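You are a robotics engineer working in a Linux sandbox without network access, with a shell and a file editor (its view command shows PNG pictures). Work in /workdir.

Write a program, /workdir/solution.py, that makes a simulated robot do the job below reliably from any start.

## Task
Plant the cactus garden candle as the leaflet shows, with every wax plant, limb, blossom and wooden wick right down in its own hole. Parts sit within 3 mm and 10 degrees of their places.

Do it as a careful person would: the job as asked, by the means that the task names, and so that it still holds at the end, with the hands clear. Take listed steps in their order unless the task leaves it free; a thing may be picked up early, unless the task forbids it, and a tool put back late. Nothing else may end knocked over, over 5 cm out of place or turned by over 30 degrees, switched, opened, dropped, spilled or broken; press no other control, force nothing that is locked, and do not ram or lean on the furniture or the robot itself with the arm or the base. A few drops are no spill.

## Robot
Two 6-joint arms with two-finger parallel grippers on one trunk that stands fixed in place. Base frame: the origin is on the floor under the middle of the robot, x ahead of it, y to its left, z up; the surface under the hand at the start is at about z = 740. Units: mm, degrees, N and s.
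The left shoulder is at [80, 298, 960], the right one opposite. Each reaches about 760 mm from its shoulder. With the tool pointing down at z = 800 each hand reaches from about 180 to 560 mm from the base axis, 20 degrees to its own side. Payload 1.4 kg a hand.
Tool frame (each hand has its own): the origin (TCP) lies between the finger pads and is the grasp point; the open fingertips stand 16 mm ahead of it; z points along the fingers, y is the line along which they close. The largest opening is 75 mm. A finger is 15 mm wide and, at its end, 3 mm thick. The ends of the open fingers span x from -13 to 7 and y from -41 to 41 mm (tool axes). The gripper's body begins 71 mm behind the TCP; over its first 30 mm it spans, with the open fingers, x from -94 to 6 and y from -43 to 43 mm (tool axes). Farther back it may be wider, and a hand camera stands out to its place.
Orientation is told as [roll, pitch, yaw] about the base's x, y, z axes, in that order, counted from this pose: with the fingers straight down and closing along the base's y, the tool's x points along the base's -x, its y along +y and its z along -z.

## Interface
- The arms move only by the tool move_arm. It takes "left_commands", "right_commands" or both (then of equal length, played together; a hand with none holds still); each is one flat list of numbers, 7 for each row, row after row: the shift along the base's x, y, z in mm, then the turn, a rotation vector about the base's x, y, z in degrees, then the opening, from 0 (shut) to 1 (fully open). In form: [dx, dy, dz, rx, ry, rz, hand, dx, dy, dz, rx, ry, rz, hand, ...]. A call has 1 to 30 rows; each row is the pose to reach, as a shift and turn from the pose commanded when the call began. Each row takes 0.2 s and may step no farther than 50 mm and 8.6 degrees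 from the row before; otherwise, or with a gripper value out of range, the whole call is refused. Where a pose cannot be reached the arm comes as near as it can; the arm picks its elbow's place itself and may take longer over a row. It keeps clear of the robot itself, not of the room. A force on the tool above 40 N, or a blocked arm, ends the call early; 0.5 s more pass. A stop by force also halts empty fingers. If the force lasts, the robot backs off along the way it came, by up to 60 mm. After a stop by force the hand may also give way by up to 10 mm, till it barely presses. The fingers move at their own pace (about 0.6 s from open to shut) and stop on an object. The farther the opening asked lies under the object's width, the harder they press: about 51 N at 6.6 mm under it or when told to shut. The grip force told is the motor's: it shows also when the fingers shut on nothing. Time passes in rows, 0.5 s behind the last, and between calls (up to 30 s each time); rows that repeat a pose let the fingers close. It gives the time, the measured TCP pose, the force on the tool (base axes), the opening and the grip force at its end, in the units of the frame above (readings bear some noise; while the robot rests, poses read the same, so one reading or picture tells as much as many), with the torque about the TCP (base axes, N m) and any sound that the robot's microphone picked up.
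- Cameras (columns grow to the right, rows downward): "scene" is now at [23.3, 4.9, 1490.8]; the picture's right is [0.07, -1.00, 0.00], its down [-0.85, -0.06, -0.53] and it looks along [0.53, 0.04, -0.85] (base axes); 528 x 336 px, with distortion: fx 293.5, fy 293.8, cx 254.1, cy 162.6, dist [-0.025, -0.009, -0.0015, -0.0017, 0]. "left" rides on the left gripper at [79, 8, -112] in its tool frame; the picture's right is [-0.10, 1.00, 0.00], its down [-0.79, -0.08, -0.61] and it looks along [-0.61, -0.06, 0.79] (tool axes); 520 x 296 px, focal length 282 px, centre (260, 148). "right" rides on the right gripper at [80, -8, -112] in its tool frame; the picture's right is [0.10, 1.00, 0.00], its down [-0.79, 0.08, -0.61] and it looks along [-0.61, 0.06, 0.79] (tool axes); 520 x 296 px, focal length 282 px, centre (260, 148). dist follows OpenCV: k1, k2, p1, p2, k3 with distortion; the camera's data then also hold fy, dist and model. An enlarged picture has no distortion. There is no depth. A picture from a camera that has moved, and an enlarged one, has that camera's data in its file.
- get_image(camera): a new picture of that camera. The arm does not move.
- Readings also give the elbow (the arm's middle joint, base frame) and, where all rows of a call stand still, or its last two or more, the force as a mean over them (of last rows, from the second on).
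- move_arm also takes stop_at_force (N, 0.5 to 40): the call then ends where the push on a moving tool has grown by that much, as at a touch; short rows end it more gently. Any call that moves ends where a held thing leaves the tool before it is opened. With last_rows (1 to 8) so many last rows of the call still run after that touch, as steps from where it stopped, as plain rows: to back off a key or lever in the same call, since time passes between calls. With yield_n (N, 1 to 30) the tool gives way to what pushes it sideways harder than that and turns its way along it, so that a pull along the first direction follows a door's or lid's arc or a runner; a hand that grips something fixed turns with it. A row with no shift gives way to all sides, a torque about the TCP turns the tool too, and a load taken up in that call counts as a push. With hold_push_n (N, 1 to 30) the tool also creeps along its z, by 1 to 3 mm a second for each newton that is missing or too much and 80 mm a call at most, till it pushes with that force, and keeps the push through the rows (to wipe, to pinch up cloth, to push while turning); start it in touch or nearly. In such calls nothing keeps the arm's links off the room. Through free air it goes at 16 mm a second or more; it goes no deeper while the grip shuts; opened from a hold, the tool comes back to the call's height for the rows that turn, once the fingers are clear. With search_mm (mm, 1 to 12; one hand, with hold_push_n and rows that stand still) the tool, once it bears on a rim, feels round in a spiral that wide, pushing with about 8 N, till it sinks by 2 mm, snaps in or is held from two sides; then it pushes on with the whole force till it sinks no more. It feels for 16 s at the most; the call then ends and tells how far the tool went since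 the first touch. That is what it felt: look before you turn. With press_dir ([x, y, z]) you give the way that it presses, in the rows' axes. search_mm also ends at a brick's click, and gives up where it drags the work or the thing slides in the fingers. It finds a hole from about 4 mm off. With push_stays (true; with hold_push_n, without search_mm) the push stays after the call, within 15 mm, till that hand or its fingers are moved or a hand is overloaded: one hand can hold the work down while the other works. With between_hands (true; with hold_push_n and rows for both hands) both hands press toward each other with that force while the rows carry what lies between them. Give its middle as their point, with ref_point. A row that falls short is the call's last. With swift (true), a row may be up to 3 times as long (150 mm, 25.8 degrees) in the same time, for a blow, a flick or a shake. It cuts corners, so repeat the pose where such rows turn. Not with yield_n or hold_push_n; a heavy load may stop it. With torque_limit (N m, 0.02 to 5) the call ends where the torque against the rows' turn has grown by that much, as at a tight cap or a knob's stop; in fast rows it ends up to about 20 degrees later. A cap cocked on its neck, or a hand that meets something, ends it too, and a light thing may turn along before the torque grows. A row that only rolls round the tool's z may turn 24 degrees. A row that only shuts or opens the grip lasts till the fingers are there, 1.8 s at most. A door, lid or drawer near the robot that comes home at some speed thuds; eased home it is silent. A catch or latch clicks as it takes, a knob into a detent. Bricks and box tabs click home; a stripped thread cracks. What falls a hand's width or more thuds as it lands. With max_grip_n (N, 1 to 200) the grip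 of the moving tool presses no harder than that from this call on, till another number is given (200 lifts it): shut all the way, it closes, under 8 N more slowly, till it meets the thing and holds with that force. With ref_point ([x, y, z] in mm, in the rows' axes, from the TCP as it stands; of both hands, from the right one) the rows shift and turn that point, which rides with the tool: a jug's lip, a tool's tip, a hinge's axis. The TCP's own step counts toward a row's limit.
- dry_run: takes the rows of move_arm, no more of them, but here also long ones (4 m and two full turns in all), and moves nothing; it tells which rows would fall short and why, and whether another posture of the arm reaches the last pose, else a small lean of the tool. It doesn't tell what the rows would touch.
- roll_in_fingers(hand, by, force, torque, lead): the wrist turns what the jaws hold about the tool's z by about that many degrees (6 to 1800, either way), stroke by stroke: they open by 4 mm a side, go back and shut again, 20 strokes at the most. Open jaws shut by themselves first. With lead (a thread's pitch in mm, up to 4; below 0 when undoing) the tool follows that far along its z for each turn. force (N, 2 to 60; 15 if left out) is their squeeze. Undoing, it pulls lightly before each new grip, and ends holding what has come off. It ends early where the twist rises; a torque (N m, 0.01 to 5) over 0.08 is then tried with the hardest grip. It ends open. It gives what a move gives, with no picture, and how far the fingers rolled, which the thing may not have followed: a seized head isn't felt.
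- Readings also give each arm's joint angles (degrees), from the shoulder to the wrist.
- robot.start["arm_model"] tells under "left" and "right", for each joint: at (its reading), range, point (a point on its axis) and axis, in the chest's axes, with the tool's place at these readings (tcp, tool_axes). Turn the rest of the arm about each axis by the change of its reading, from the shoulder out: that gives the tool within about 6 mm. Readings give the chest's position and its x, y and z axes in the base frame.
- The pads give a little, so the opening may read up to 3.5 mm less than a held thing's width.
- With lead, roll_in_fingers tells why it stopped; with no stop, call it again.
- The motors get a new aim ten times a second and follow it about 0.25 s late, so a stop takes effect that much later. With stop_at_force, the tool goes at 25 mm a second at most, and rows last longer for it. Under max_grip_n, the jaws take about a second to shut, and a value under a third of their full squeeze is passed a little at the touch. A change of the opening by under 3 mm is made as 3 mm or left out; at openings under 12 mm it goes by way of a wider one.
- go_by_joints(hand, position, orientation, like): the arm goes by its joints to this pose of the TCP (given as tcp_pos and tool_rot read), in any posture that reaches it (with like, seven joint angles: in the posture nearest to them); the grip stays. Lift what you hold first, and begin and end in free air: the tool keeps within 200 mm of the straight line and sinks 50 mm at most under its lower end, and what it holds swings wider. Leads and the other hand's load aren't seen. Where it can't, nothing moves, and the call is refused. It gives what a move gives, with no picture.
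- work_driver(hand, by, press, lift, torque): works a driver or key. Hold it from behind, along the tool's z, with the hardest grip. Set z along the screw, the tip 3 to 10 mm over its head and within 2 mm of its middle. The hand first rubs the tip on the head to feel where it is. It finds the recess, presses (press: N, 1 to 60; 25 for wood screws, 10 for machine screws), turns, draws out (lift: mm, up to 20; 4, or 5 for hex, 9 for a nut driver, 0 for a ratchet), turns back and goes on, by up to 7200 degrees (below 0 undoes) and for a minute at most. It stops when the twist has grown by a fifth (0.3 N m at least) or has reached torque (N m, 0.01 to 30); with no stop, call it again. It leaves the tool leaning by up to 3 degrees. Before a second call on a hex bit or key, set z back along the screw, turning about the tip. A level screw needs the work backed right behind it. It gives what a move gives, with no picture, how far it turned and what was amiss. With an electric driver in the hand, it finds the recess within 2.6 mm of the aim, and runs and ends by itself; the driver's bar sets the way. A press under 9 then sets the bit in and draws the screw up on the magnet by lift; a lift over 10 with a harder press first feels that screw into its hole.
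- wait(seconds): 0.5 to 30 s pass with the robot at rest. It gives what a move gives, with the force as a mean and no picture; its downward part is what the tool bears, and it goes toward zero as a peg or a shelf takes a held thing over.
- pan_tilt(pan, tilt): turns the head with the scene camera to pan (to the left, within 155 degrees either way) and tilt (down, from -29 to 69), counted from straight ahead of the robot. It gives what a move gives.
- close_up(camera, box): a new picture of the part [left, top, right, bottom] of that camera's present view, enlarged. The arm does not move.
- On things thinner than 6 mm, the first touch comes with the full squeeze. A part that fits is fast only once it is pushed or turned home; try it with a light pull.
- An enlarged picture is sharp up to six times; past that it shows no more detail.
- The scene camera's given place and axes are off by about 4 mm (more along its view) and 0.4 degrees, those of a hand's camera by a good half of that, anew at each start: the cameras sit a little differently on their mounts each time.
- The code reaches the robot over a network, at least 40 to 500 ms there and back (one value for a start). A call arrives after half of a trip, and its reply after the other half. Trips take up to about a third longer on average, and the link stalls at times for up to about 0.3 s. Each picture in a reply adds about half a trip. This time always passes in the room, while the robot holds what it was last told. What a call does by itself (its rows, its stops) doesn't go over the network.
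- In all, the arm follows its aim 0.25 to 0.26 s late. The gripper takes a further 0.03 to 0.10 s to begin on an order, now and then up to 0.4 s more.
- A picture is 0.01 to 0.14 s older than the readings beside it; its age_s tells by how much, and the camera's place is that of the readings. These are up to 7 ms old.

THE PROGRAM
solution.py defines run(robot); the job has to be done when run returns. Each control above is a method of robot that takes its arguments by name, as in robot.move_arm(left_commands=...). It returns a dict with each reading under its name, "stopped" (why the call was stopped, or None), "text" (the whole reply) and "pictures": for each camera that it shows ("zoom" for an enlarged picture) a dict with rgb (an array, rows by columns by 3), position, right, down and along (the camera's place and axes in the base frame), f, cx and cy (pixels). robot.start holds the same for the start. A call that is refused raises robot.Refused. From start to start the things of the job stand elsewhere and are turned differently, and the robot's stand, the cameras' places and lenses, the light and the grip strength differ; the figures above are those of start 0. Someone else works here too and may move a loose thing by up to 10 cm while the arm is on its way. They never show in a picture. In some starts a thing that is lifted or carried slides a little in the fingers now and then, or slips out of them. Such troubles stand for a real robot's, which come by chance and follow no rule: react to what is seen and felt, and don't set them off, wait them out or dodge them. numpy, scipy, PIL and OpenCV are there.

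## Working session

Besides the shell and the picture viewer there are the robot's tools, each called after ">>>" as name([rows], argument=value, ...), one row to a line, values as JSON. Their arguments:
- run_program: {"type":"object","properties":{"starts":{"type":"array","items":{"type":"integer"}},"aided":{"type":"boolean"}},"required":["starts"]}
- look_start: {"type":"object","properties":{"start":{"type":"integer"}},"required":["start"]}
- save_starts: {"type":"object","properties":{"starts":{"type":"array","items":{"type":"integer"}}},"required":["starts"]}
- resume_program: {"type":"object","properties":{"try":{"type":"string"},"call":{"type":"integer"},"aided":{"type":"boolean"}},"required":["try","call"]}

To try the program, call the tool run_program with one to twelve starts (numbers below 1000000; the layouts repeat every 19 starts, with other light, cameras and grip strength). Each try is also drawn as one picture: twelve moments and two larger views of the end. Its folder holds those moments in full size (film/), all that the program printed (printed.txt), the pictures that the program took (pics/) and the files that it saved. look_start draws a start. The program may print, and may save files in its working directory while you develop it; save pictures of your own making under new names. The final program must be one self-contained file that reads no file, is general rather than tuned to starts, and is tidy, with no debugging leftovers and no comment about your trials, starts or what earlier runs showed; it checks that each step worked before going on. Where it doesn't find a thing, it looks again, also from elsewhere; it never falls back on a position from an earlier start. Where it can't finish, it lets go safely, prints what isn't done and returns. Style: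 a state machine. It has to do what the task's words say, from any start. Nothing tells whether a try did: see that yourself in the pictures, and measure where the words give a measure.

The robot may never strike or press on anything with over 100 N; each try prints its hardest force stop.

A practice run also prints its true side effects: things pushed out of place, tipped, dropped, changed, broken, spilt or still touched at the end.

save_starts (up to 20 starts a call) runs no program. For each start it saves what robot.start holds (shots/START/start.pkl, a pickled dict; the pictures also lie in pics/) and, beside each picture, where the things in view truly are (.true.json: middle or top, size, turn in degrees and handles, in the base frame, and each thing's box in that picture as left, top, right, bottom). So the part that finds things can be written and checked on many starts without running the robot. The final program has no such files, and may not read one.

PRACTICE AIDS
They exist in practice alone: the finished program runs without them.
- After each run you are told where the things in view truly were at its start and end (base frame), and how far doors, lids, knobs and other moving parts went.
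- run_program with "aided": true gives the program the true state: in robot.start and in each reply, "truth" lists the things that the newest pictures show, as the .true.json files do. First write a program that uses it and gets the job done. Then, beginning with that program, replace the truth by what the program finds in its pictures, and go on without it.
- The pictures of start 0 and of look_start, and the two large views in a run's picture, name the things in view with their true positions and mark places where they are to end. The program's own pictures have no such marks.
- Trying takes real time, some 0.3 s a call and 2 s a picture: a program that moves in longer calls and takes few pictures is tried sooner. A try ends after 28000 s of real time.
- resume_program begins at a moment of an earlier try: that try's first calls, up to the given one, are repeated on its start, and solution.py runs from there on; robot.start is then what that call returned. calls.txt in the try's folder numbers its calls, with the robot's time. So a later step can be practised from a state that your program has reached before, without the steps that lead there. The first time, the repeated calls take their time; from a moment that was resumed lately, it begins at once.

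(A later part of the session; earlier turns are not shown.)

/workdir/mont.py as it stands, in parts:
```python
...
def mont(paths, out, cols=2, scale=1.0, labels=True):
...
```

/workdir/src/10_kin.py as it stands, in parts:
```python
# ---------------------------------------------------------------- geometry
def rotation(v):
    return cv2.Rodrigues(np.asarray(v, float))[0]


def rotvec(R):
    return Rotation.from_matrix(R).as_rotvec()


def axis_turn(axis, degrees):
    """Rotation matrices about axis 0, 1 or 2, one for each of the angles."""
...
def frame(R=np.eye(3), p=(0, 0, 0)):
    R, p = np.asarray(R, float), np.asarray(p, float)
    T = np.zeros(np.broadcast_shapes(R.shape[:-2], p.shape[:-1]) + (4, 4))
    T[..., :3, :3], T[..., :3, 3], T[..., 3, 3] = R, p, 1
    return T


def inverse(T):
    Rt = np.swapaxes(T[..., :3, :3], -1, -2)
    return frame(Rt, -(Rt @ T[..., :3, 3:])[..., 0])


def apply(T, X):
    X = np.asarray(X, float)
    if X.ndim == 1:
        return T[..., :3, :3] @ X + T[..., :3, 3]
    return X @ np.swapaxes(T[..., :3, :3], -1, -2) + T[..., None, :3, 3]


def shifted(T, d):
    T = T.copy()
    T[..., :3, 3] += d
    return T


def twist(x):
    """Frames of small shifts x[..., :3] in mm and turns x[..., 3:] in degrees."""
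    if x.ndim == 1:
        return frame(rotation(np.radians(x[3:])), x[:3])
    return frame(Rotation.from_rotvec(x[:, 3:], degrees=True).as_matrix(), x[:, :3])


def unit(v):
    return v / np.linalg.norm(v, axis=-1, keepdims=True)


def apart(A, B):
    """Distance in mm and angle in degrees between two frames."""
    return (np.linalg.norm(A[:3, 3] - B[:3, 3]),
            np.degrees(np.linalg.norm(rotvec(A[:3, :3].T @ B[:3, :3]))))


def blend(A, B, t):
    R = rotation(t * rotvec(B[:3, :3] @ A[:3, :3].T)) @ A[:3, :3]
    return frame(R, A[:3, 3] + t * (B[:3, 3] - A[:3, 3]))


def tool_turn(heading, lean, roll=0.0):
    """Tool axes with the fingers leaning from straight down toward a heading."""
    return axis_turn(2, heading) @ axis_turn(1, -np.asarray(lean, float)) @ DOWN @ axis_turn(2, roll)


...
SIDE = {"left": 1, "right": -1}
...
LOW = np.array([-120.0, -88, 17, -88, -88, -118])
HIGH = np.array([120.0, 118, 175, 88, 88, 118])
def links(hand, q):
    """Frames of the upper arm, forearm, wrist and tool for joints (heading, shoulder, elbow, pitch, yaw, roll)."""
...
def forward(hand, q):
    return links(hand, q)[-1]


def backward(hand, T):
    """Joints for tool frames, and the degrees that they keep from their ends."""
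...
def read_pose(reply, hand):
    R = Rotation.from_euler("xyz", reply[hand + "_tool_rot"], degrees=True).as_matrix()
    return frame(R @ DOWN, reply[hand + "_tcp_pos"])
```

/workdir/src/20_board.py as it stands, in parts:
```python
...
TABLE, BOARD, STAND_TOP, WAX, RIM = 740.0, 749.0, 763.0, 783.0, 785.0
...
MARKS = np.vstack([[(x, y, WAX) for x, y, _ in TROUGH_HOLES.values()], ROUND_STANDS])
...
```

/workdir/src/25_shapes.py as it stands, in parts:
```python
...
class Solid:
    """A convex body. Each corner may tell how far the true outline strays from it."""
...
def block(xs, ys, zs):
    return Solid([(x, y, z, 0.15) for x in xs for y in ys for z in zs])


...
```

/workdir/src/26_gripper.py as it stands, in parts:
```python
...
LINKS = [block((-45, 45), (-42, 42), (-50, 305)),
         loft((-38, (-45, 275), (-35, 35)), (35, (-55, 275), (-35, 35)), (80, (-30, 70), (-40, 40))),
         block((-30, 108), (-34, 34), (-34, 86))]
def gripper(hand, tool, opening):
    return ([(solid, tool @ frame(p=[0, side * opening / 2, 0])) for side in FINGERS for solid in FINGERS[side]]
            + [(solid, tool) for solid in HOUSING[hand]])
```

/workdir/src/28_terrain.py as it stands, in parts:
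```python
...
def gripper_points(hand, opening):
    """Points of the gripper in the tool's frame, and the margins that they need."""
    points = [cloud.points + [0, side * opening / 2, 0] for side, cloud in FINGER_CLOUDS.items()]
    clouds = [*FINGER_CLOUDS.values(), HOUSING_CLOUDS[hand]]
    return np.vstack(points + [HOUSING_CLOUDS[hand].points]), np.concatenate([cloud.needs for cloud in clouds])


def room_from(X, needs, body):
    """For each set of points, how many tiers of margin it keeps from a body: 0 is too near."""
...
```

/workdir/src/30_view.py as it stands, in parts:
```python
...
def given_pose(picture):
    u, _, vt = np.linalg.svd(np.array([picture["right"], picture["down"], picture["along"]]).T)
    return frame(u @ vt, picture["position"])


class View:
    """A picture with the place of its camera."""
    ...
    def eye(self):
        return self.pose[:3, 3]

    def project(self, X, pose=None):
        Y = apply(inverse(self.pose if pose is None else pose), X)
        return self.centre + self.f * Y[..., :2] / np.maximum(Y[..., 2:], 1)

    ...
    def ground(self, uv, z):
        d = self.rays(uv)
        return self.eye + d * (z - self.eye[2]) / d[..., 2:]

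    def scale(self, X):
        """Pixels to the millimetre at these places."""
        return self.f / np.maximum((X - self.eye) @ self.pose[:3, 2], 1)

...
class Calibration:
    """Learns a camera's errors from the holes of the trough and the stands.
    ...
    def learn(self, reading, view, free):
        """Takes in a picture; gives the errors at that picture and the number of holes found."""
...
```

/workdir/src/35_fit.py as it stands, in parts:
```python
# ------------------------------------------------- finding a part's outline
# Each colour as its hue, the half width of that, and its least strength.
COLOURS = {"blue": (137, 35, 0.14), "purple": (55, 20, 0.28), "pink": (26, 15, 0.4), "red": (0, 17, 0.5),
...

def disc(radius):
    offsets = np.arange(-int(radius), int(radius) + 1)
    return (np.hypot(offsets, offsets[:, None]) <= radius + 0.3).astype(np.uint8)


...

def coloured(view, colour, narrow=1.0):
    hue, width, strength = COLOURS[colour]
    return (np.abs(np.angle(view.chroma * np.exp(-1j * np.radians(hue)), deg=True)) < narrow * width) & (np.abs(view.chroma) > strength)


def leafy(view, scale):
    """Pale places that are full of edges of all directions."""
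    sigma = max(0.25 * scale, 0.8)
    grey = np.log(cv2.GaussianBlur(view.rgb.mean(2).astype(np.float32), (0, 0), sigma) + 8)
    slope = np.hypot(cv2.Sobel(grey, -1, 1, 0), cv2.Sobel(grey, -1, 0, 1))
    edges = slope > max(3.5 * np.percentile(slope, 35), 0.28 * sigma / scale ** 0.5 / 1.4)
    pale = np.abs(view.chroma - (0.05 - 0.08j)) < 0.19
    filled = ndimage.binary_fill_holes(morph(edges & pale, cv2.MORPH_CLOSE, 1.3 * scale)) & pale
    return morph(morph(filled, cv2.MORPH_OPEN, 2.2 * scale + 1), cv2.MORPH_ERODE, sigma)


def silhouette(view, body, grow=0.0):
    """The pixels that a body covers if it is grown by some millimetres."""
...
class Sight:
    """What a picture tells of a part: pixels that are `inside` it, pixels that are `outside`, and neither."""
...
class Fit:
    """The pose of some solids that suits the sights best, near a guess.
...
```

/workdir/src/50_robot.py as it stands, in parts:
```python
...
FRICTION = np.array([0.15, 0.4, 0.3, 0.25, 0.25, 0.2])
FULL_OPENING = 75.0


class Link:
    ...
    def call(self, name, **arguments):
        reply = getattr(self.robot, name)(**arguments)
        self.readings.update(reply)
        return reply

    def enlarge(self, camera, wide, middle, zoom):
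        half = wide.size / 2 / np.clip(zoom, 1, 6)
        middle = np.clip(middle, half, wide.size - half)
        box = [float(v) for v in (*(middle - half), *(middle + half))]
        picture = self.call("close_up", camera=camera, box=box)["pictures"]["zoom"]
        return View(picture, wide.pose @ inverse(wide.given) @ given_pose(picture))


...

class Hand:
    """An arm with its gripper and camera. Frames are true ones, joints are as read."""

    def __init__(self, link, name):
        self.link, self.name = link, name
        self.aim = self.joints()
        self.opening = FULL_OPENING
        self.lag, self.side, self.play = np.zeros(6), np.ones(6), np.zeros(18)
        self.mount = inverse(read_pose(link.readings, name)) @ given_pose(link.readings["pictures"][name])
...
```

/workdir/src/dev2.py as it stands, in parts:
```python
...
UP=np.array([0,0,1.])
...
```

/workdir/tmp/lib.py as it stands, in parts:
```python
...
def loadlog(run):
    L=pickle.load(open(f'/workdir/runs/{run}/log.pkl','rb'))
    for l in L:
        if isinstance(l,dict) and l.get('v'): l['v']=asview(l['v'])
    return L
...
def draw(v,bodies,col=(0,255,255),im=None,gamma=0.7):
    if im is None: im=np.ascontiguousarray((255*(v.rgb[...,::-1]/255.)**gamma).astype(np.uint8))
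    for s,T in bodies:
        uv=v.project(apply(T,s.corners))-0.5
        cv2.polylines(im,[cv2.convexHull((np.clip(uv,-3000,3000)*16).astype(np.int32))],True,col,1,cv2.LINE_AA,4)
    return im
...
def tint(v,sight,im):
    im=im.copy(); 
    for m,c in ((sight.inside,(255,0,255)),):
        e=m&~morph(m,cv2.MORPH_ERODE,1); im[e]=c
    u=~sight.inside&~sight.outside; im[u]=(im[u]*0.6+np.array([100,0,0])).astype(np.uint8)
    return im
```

View /workdir/tmp/a.png

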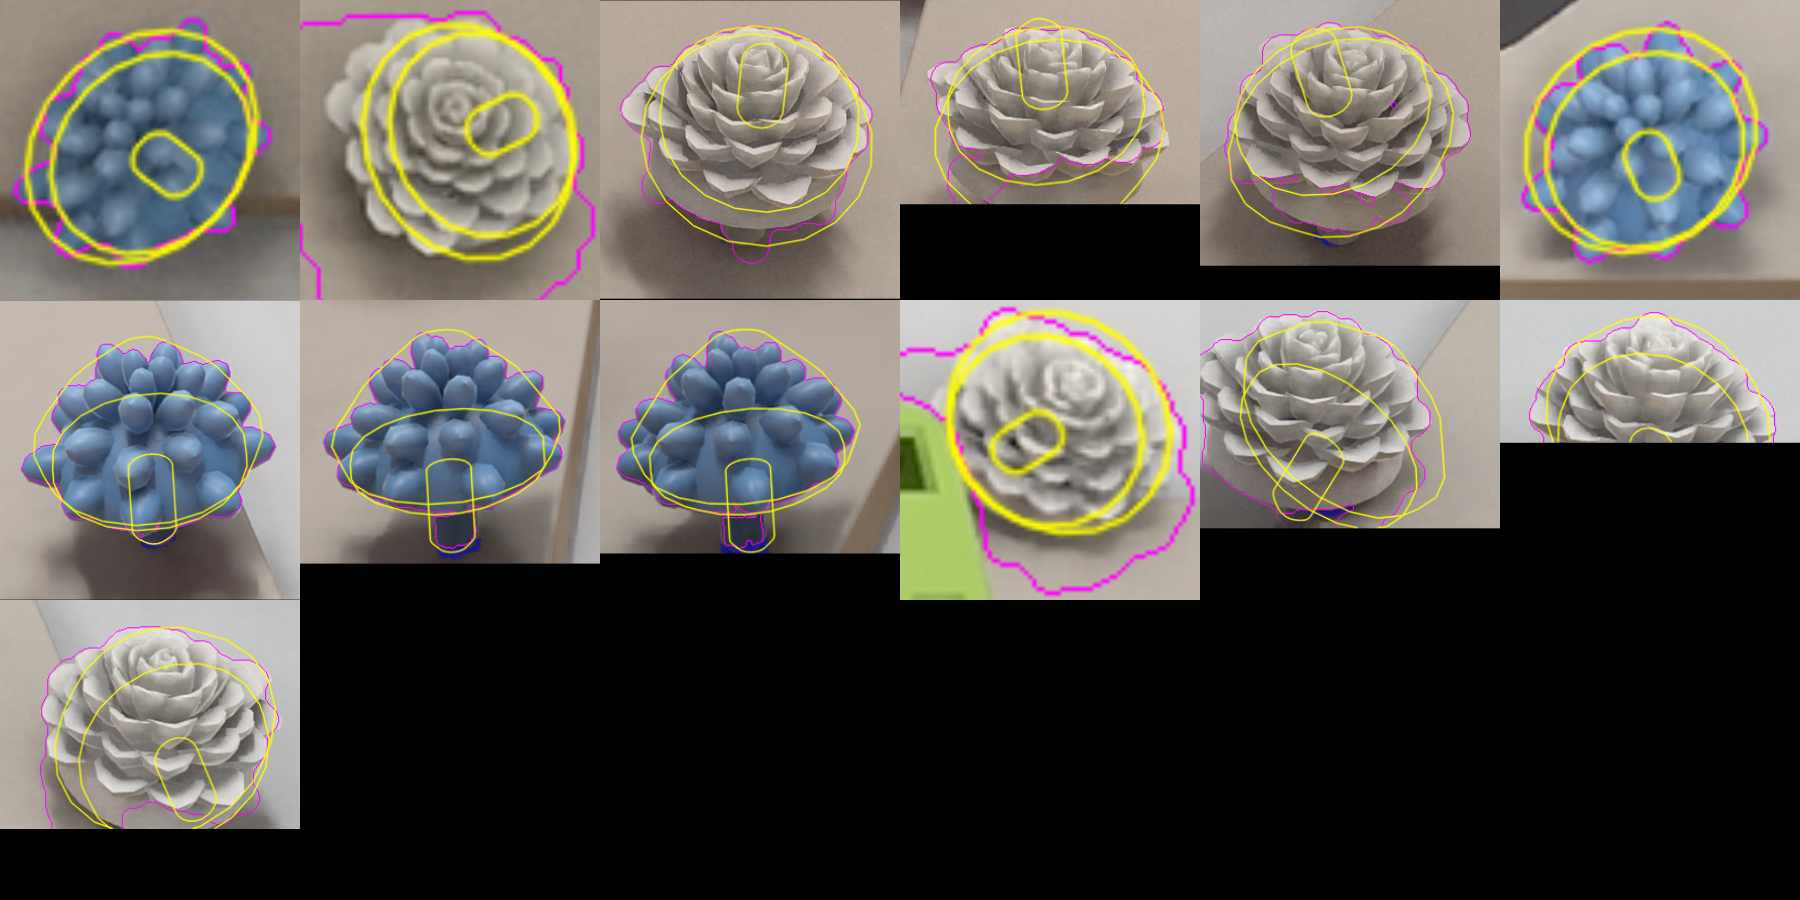

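```bash
cd /workdir && python3 tmp/t4.py 'barrel|trunk' >/dev/null
```

```text
(no output)
```

View /workdir/tmp/a.png

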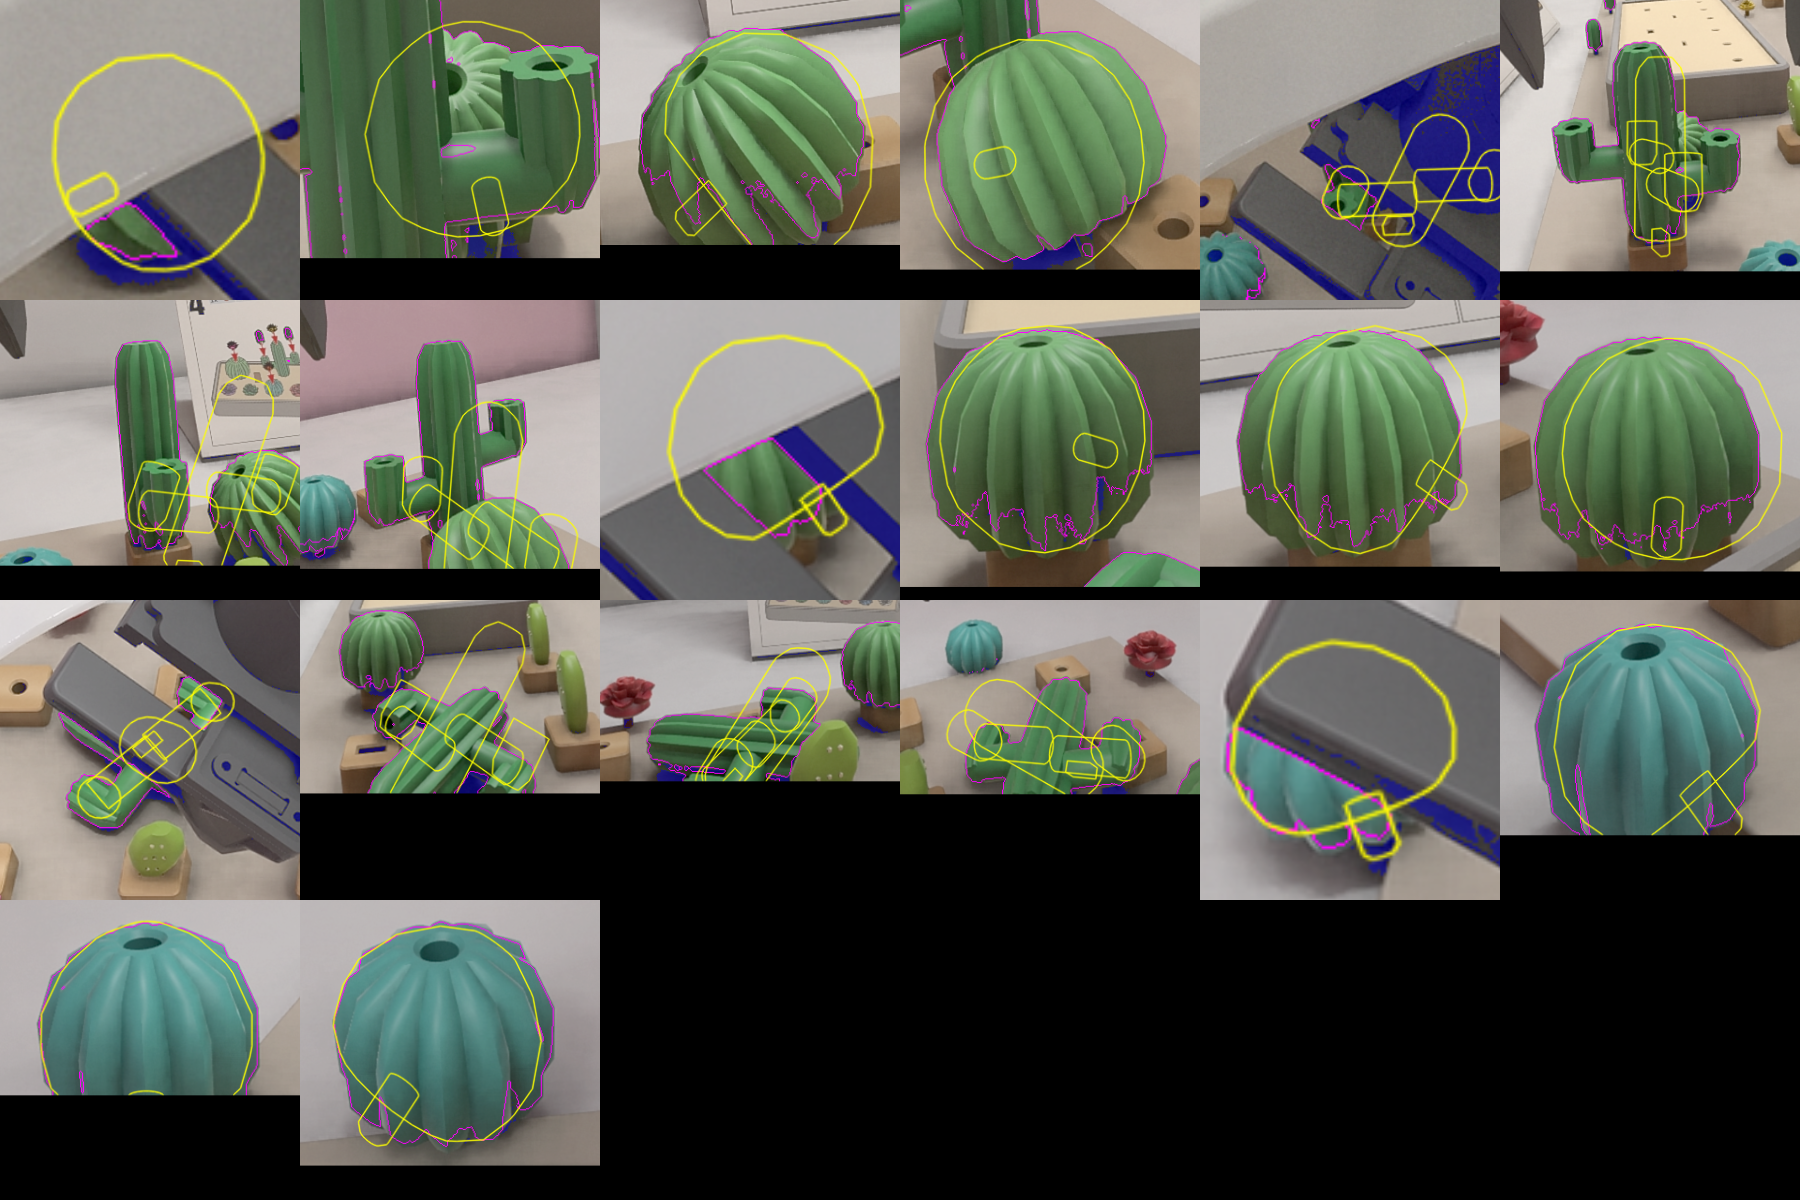

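```bash
cd /workdir && python3 - <<'E'
s=open('src/35_fit.py').read()
a=s.index('# Each colour as its hue'); b=s.index('def disc(')
s=s[:a]+'''# Each colour runs from its chroma in plain light to that in light thrown back by wood and wax.
COLOURS = {"blue": (-0.35 + 0.32j, -0.17 + 0.1j), "purple": (0.38 + 0.62j, 0.6 + 0.45j),
           "pink": (0.72 + 0.4j, 0.95 + 0.3j), "red": (1.0 + 0.03j, 1.4 - 0.1j), "brown": (0.55 - 0.46j, 0.75 - 0.62j),
           "orange": (0.62 - 1.0j, 0.95 - 1.3j), "yellow": (0.16 - 1.1j, 0.4 - 1.7j),
           "lime": (-0.13 - 0.82j, 0.03 - 1.15j), "green": (-0.72 - 0.58j, -0.3 - 0.75j),
           "teal": (-0.72 - 0.05j, -0.45 - 0.25j), "plain": (0j, 0.33 - 0.47j)}


def off_colour(chroma, colour):
    a, b = COLOURS[colour]
    along = (chroma - a) / (b - a)
    return abs(b - a) * np.abs(along - np.clip(along.real, 0, 1))


def alike(a, b):
    """Whether two colours may be taken for each other."""
    return a == b or {a, b} in ({"green", "lime"}, {"green", "teal"}, {"lime", "yellow"}, {"pink", "red"},
                                {"pink", "purple"}, {"orange", "brown"}, {"teal", "blue"})


'''+s[b:]
a=s.index('def coloured('); b=s.index('def leafy(')
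s=s[:a]+'''def segment(view, colour, scale, leeway=0.15):
    """The pixels of a colour, and those that are of no part's colour."""
    off = {name: off_colour(view.chroma, name) for name in COLOURS}
    plain, nearest = off.pop("plain"), np.min(list(off.values()), axis=0)
    if colour == "white":
        inside = leafy(view, scale)
    else:
        inside = (off[colour] < plain) & (off[colour] < 0.5) & (off[colour] <= nearest + leeway)
    return inside, ~inside & (plain < nearest + leeway) & (view.rgb.max(2) > 28)


'''+s[b:]
s+='''

# ---------------------------------------------------------------- the leaflet
LEAFLET = [block((-210, 210), (0, 299), (-6, 1))]
INK = [(-196, 181, -87, 167), (-186, 217, -77, 202), (-59, 54, 50, 40), (75, 37, 196, 37), (75, 91, 196, 91),
       (75, 37, 75, 91), (196, 37, 196, 91), (-195, 285, 30, 285), (72, 129, 196, 129), (-60, 250, -60, 264),
       (75, 250, 75, 264), (0, 205, 0, 228), (0, 75, 0, 100)]
PAPER = [(-55, 22, 195, 22), (-190, 232, -80, 228), (60, 285, 200, 285), (75, 106, 196, 106), (-190, 150, -80, 150),
         (67, 20, 67, 110), (-55, 120, 55, 120)]


def find_leaflet(view):
    """The frame of the leaflet, which leans behind the trough, from the larger marks of its print."""
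    def poses(rows):
        R = axis_turn(2, rows[..., 2]) @ axis_turn(1, 30) @ np.array([[0, 0, -1], [-1, 0, 0], [0, 1, 0]])
        return frame(R, rows * [1, 1, 0] + [0, 0, TABLE])

    ink, paper = (np.vstack([np.linspace((a, b, 0), (c, d, 0), 7) for a, b, c, d in lines]) for lines in (INK, PAPER))
    grey = view.rgb.min(2).astype(np.float32)
    dark = 1 - grey / (cv2.morphologyEx(grey, cv2.MORPH_CLOSE, np.ones((25, 25))) + 1)
    best, chance = np.array([160.0, 0, 0]), np.random.default_rng(0)
    for spread, blur in ((180, 3.5), (40, 2.5), (12, 1.5), (4, 1)):
        rows = best + chance.uniform(-1, 1, (3000, 3)) * spread * [0.5, 1, 0.12]
        image = cv2.GaussianBlur(dark, (0, 0), blur)
        shades = [cv2.remap(image, view.project(apply(poses(rows), X)).astype(np.float32) - 0.5, None, cv2.INTER_LINEAR)
                  for X in (ink, paper)]
        scores = np.sqrt(shades[0].clip(0)).mean(1) - np.sqrt(shades[1].clip(0)).mean(1)
        best = rows[scores.argmax()]
    return poses(best) if scores.max() > 0.25 else None
'''
open('src/35_fit.py','w').write(s)

s=open('src/50_robot.py').read()
s=s[:s.index('class Hand:')]+'''def tool_of_camera(R, mount, ray, X, distance):
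    """Tool frames of the turns R whose camera has X on a ray of its own."""
    return frame(R, X - R @ (mount[:3, 3] + distance * mount[:3, :3] @ ray))


class Hand:
    """An arm with its gripper and camera. Frames are true ones, joints are as read."""

    def __init__(self, link, name):
        self.link, self.name, self.other = link, name, None
        self.aim, self.opening = self.joints(), FULL_OPENING
        self.part, self.hold = None, None
        self.lag, self.side, self.play = np.zeros(6), np.ones(6), np.zeros(18)
        self.mount = inverse(read_pose(link.readings, name)) @ given_pose(link.readings["pictures"][name])
        self.root = frame(p=[60, 300 * SIDE[name], 960])
        self.calibration = Calibration(self.cameras,
                                       [2, 2, 2, 2.5, 2.5, 3, 8, 8, 4, 0.7, 1.2, 1] + [0.3] * 6,
                                       [0.1, 0.05, 0.06, 0.08, 0.1, 0.08] + [0] * 12)

    def read(self, what):
        return self.link.readings[f"{self.name}_{what}"]

    def joints(self):
        return backward(self.name, read_pose(self.link.readings, self.name))[0]

    def base(self, errors):
        return self.link.base @ self.root @ twist(errors[..., 6:12]) @ inverse(self.root)

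    def frames(self, q, errors=None):
        errors = self.calibration.errors if errors is None else errors
        return self.base(errors) @ np.array(links(self.name, q + errors[..., :6]))

    def cameras(self, q, errors=None):
        errors = self.calibration.errors if errors is None else errors
        return self.frames(q, errors)[-1] @ twist(errors[..., 12:]) @ self.mount

    def tool(self):
        return self.frames(self.joints(), self.calibration.errors + self.play)[-1]

    def body(self, q=None):
        """The solids of the arm and the gripper, where they are or at some joints."""
        frames = self.frames(self.joints(), self.calibration.errors + self.play) if q is None else self.frames(q)
        return list(zip(LINKS, frames)) + gripper(self.name, frames[-1], self.read("finger_gap"))

    def solve(self, T):
        """Joints for true tool frames, and the degrees that they keep from their ends."""
        errors = self.calibration.errors
        q, margin = backward(self.name, inverse(self.base(errors)) @ T)
        q = q - errors[:6]
        return q, np.minimum(margin, np.minimum(q - LOW, HIGH - q).min(-1))

    def room(self, q, terrain, least=0):
        """The tiers of margin that rows of joints keep from the terrain and the other arm."""
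        frames, (points, needs) = self.frames(q), gripper_points(self.name, self.opening)
        if self.part:
            cloud = PART_CLOUDS[self.part.kind]
            points, needs = np.vstack([points, apply(self.hold, cloud.points)]), np.r_[needs, cloud.needs]
        X, needs = apply(frames[-1], points), np.maximum(needs, least)
        other = self.other.body() + (self.other.part.body() if self.other.part not in (None, self.part) else [])
        arm = np.concatenate([apply(T, cloud.points) for T, cloud in zip(frames, LINK_CLOUDS)], axis=1)
        return np.min([terrain.room(X, needs), room_from(X, needs, other), room_from(arm, np.full(arm.shape[1], 5), other)], axis=0)

    def route(self, goal, terrain):
        """A short and clear path of joints to the goal, or None."""
        def cost(path):
            legs = list(zip([self.aim] + path, path))
            lengths = [np.linalg.norm((b - a) * LEVERS) for a, b in legs]
            q = np.vstack([np.linspace(a, b, int(length / 10) + 2) for (a, b), length in zip(legs, lengths)])
            tiers = self.room(q, terrain, least=4)
            clear = np.flatnonzero(tiers)
            if not len(clear) or max(clear[0], len(q) - 1 - clear[-1]) > 3 or len(clear) <= np.ptp(clear):
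                return np.inf
            return sum(lengths) + np.array([300, 120, 40, 6, 0])[tiers].sum()

        ends = self.frames(np.array([self.aim, goal]))[-1]
        paths = [[goal]]
        for lift in (25, 55, 100):
            (first, last), margins = self.solve(shifted(ends, lift * UP))
            first, last = [first] * int(margins[0] > 0), [last] * int(margins[1] > 0)
            paths += [first + last + [goal], first + [goal], last + [goal]]
        costs, chance = list(map(cost, paths)), np.random.default_rng(0)
        for spread in np.linspace(8, 45, 120):
            if min(costs) < np.inf:
                return paths[np.argmin(costs)]
            via = np.clip((self.aim + goal) / 2 + [0, -15, 0, 0, 0, 0] + spread * chance.normal(size=6), LOW + 8, HIGH - 8)
            paths.append([*paths[chance.integers(10)][:-1][:1], via, goal])
            costs.append(cost(paths[-1]))
        return None

    def send(self, path, **options):
        """Plays rows of joints; gives the reason of a stop, if any."""
        self.play, stopped = np.zeros(18), None
        for start in range(0, len(path), 30):
            origin, rows = forward(self.name, self.aim), []
            for T in forward(self.name, np.array(path[start:start + 30])):
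                turn = np.degrees(rotvec(T[:3, :3] @ origin[:3, :3].T))
                rows += [*(T[:3, 3] - origin[:3, 3]), *turn, self.opening / FULL_OPENING]
            reply = self.link.call("move_arm", **{self.name + "_commands": [float(v) for v in rows]}, **options)
            self.aim, stopped = path[start:start + 30][-1], reply["stopped"]
            if stopped:
                self.aim, self.lag = self.joints(), np.zeros(6)
                break
        if self.part:
            self.part.pose = self.tool() @ self.hold
        return stopped

    def rows(self, path, step=44.0):
        """Divides a path of joints into rows that the robot accepts."""
        rows = [self.aim]
        for goal in path:
            count = 1
            while True:
                piece = np.linspace(rows[-1], goal, count + 1)
                frames = forward(self.name, piece)
                if all(d < step and a < 8 for d, a in map(apart, frames, frames[1:])):
                    break
                count += 1 + count // 6
            rows += list(piece[1:])
        return rows[1:]

    def travel(self, path):
        self.lag = np.zeros(6)
        return self.send(self.rows(path))

    def line(self, A, B, step):
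        count = int(max(apart(A, B)[0] / step, apart(A, B)[1] / 4)) + 1
        return list(self.solve(np.array([blend(A, B, (k + 1) / count) for k in range(count)]))[0])

    def creep(self, T, way, fresh=False):
        """Comes to T slowly along `way`, with each joint turning one known way, so that its friction repeats."""
        goal = self.solve(T)[0]
        back = self.solve(shifted(T, -5 * way))[0] - goal
        if fresh:
            self.side = np.sign(np.where(np.abs(back) > 0.12, back, self.joints() - goal + 1e-9))
            self.lag = -self.side * FRICTION
        path = [goal + self.lag + share * (back + 3 * self.side * FRICTION)
                for share in (1, 1, 0.7, 0.5, 0.35, 0.25, 0.17, 0.1, 0.05, 0)]
        stopped = self.send(self.rows(path))
        self.lag += 0.85 * (goal - self.joints())
        return stopped

    def grip(self, opening, force=None):
        self.opening = float(np.clip(opening, 0, FULL_OPENING))
        play = self.play
        self.send([self.aim], **({"max_grip_n": force} if force else {}))
        self.play = play

    def picture(self):
        picture = self.link.call("get_image", camera=self.name)["pictures"][self.name]
        return View(picture, self.cameras(self.joints(), self.calibration.errors + self.play))

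    def look(self):
        """A wide picture. The holes that it shows correct the places of the camera and the tool."""
        view, q = self.picture(), self.joints()
        errors, view.marks = self.calibration.learn(q, view, self.link.free)
        self.play, view.pose = errors - self.calibration.errors, self.cameras(q, errors)
        view.slack = 0.4 if view.marks > 1 else 1.0
        return view

    def zoom(self, wide, X, radius):
        view = self.link.enlarge(self.name, wide, wide.project(X), wide.size[1] / 2 / (radius * wide.scale(X)))
        view.slack = wide.slack
        return view

    def find_fingers(self):
        """Learns where the camera truly sits from the dark fingertips before a pale ground."""
        tool, gap = self.tool(), self.read("finger_gap")
        view = self.zoom(self.picture(), tool[:3, 3], 30)
        view.slack = 0.01
        tips = [Solid(apply(pose, solid.corners)) for solid, pose in gripper(self.name, np.eye(4), gap)[0:6:3]]
        near = silhouette(view, [(solid, tool) for solid in tips], 5)
        rest = silhouette(view, [pair for k, pair in enumerate(gripper(self.name, tool, gap)) if k not in (0, 3)], 5)
        grey = cv2.GaussianBlur(view.rgb.max(2), (0, 0), 0.6)
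        dark = grey < cv2.threshold(grey[near & ~rest], 0, 1, cv2.THRESH_OTSU)[0]
        fit = Fit(tips, [Sight(view, dark & near & ~rest, ~dark)], tool, tool, [3, 3, 3, 0.05, 0.05, 0.05], 4)
        if fit.clash < 0.05:
            self.mount = inverse(fit.pose) @ tool @ self.mount
        return fit

    def lookouts(self, X, distances):
        """Joints from which the camera faces X, with the camera's frames."""
        heading, lean, roll = np.meshgrid(np.arange(-135, 136, 15), np.arange(-12, 100, 11), (-80, -40, 0, 40, 80))
        R = tool_turn(heading.ravel(), lean.ravel(), roll.ravel())
        tools = np.concatenate([tool_of_camera(R, self.mount, unit(np.array([0, down, 1])), X, distance)
                                for down in (0, -0.3) for distance in distances])
        q, margin = self.solve(tools)
        good = (margin > 10) & (np.abs(q[:, 4]) < 70) & (tools[:, 2, 3] > TABLE + 50)
        return q[good], tools[good] @ self.mount

    def marks_in_view(self, cameras):
        Y = apply(inverse(cameras), MARKS[self.link.free])
        steep = (cameras[:, None, 2, 3] - MARKS[self.link.free, 2]) > 0.28 * np.linalg.norm(Y, axis=-1)
        return (steep & (np.abs(Y[..., :2]) < Y[..., 2:] * [0.88, 0.5]).all(-1) & (Y[..., 2] < 520)
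                & ((Y[..., 1] < -0.1 * Y[..., 2]) | (np.abs(Y[..., 0]) < 0.2 * Y[..., 2]))).sum(1)
'''
s=s.replace("FULL_OPENING = 75.0\n","FULL_OPENING = 75.0\nLEVERS = np.array([11, 11, 8, 5, 3.5, 2.5])\n")
open('src/50_robot.py','w').write(s)
s=open('src/10_kin.py').read()
s=s.replace("# ---------------------------------------------------------------- geometry\n","# ---------------------------------------------------------------- geometry\nUP = np.array([0.0, 0, 1])\n\n\n")
open('src/10_kin.py','w').write(s)
E
cat > tmp/t5.py <<'E'
exec(open('tmp/lib.py').read())
ims=[]
for r in('015_start9','015_start15'):
    L=loadlog(r)
    v=[l['v'] for l in L if l['tag']=='leaflet'][0]; t=time.time(); P=find_leaflet(v); print(P[:3,3],np.degrees(np.arctan2(P[0,0],-P[1,0])),time.time()-t)
    for l in L:
        if l['tag']=='own':
            view,tool,gap=l['v'],l['tool'],l['gap']; view.slack=0.01; name=l['hand']
            tips = [Solid(apply(pose, solid.corners)) for solid, pose in gripper(name, np.eye(4), gap)[0:6:3]]
            near = silhouette(view, [(solid, tool) for solid in tips], 5)
            rest = silhouette(view, [pair for k, pair in enumerate(gripper(name, tool, gap)) if k not in (0, 3)], 2)
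            grey = cv2.GaussianBlur(view.rgb.max(2), (0, 0), 0.6)
            dark = grey < cv2.threshold(grey[near], 0, 1, cv2.THRESH_OTSU)[0]
            S=Sight(view, dark & near & ~rest, ~dark)
            fit = Fit(tips, [S], tool, tool, [3, 3, 3, 0.05, 0.05, 0.05], 4)
            print(name,gap,(inverse(tool)@fit.pose)[:3,3],fit.agree,fit.clash)
            ims.append(draw(view,[(t,fit.pose) for t in tips],im=tint(view,S,draw(view,[])))[::-1,::-1])
mont(ims,'tmp/b.png',3,1)
E
python3 tmp/t5.py
```

```text
[136.21  65.42 740.  ] -3.6591534931396743 0.1364734172821045
left 75.0 [ 0.05  0.09 -0.86] 0.4601226993865031 0.0
left 40.1 [ 0.22 -0.03  0.  ] 0.5573770491803278 0.0
left 14.1 [ 0.95  0.09 -1.91] 0.5217391304347826 0.0
right 75.0 [ 1.08  0.36 -1.41] 0.5214723926380368 0.0
right 40.1 [ 1.1   0.42 -0.87] 0.5691056910569106 0.0
right 14.1 [ 1.34  0.51 -1.21] 0.5578947368421052 0.0
[134.    20.52 740.  ] 2.638160147183392 0.1012258529663086
left 74.9 [ 2.18 -0.38  0.65] 0.2994011976047904 0.08383233532934131
left 39.9 [ 4.74 -0.47  1.02] 0.38686131386861317 0.072992700729927
left 14.1 [ 2.15 -0.26 -5.7 ] 0.5057471264367817 0.0
right 74.9 [ 0.08 -1.11  7.45] 0.36416184971098264 0.09248554913294797
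right 39.9 [ 5.69 -0.24  1.6 ] 0.4397163120567376 0.014184397163120567
right 14.1 [ 6.02 -0.31 -0.6 ] 0.3619047619047619 0.05714285714285714
```

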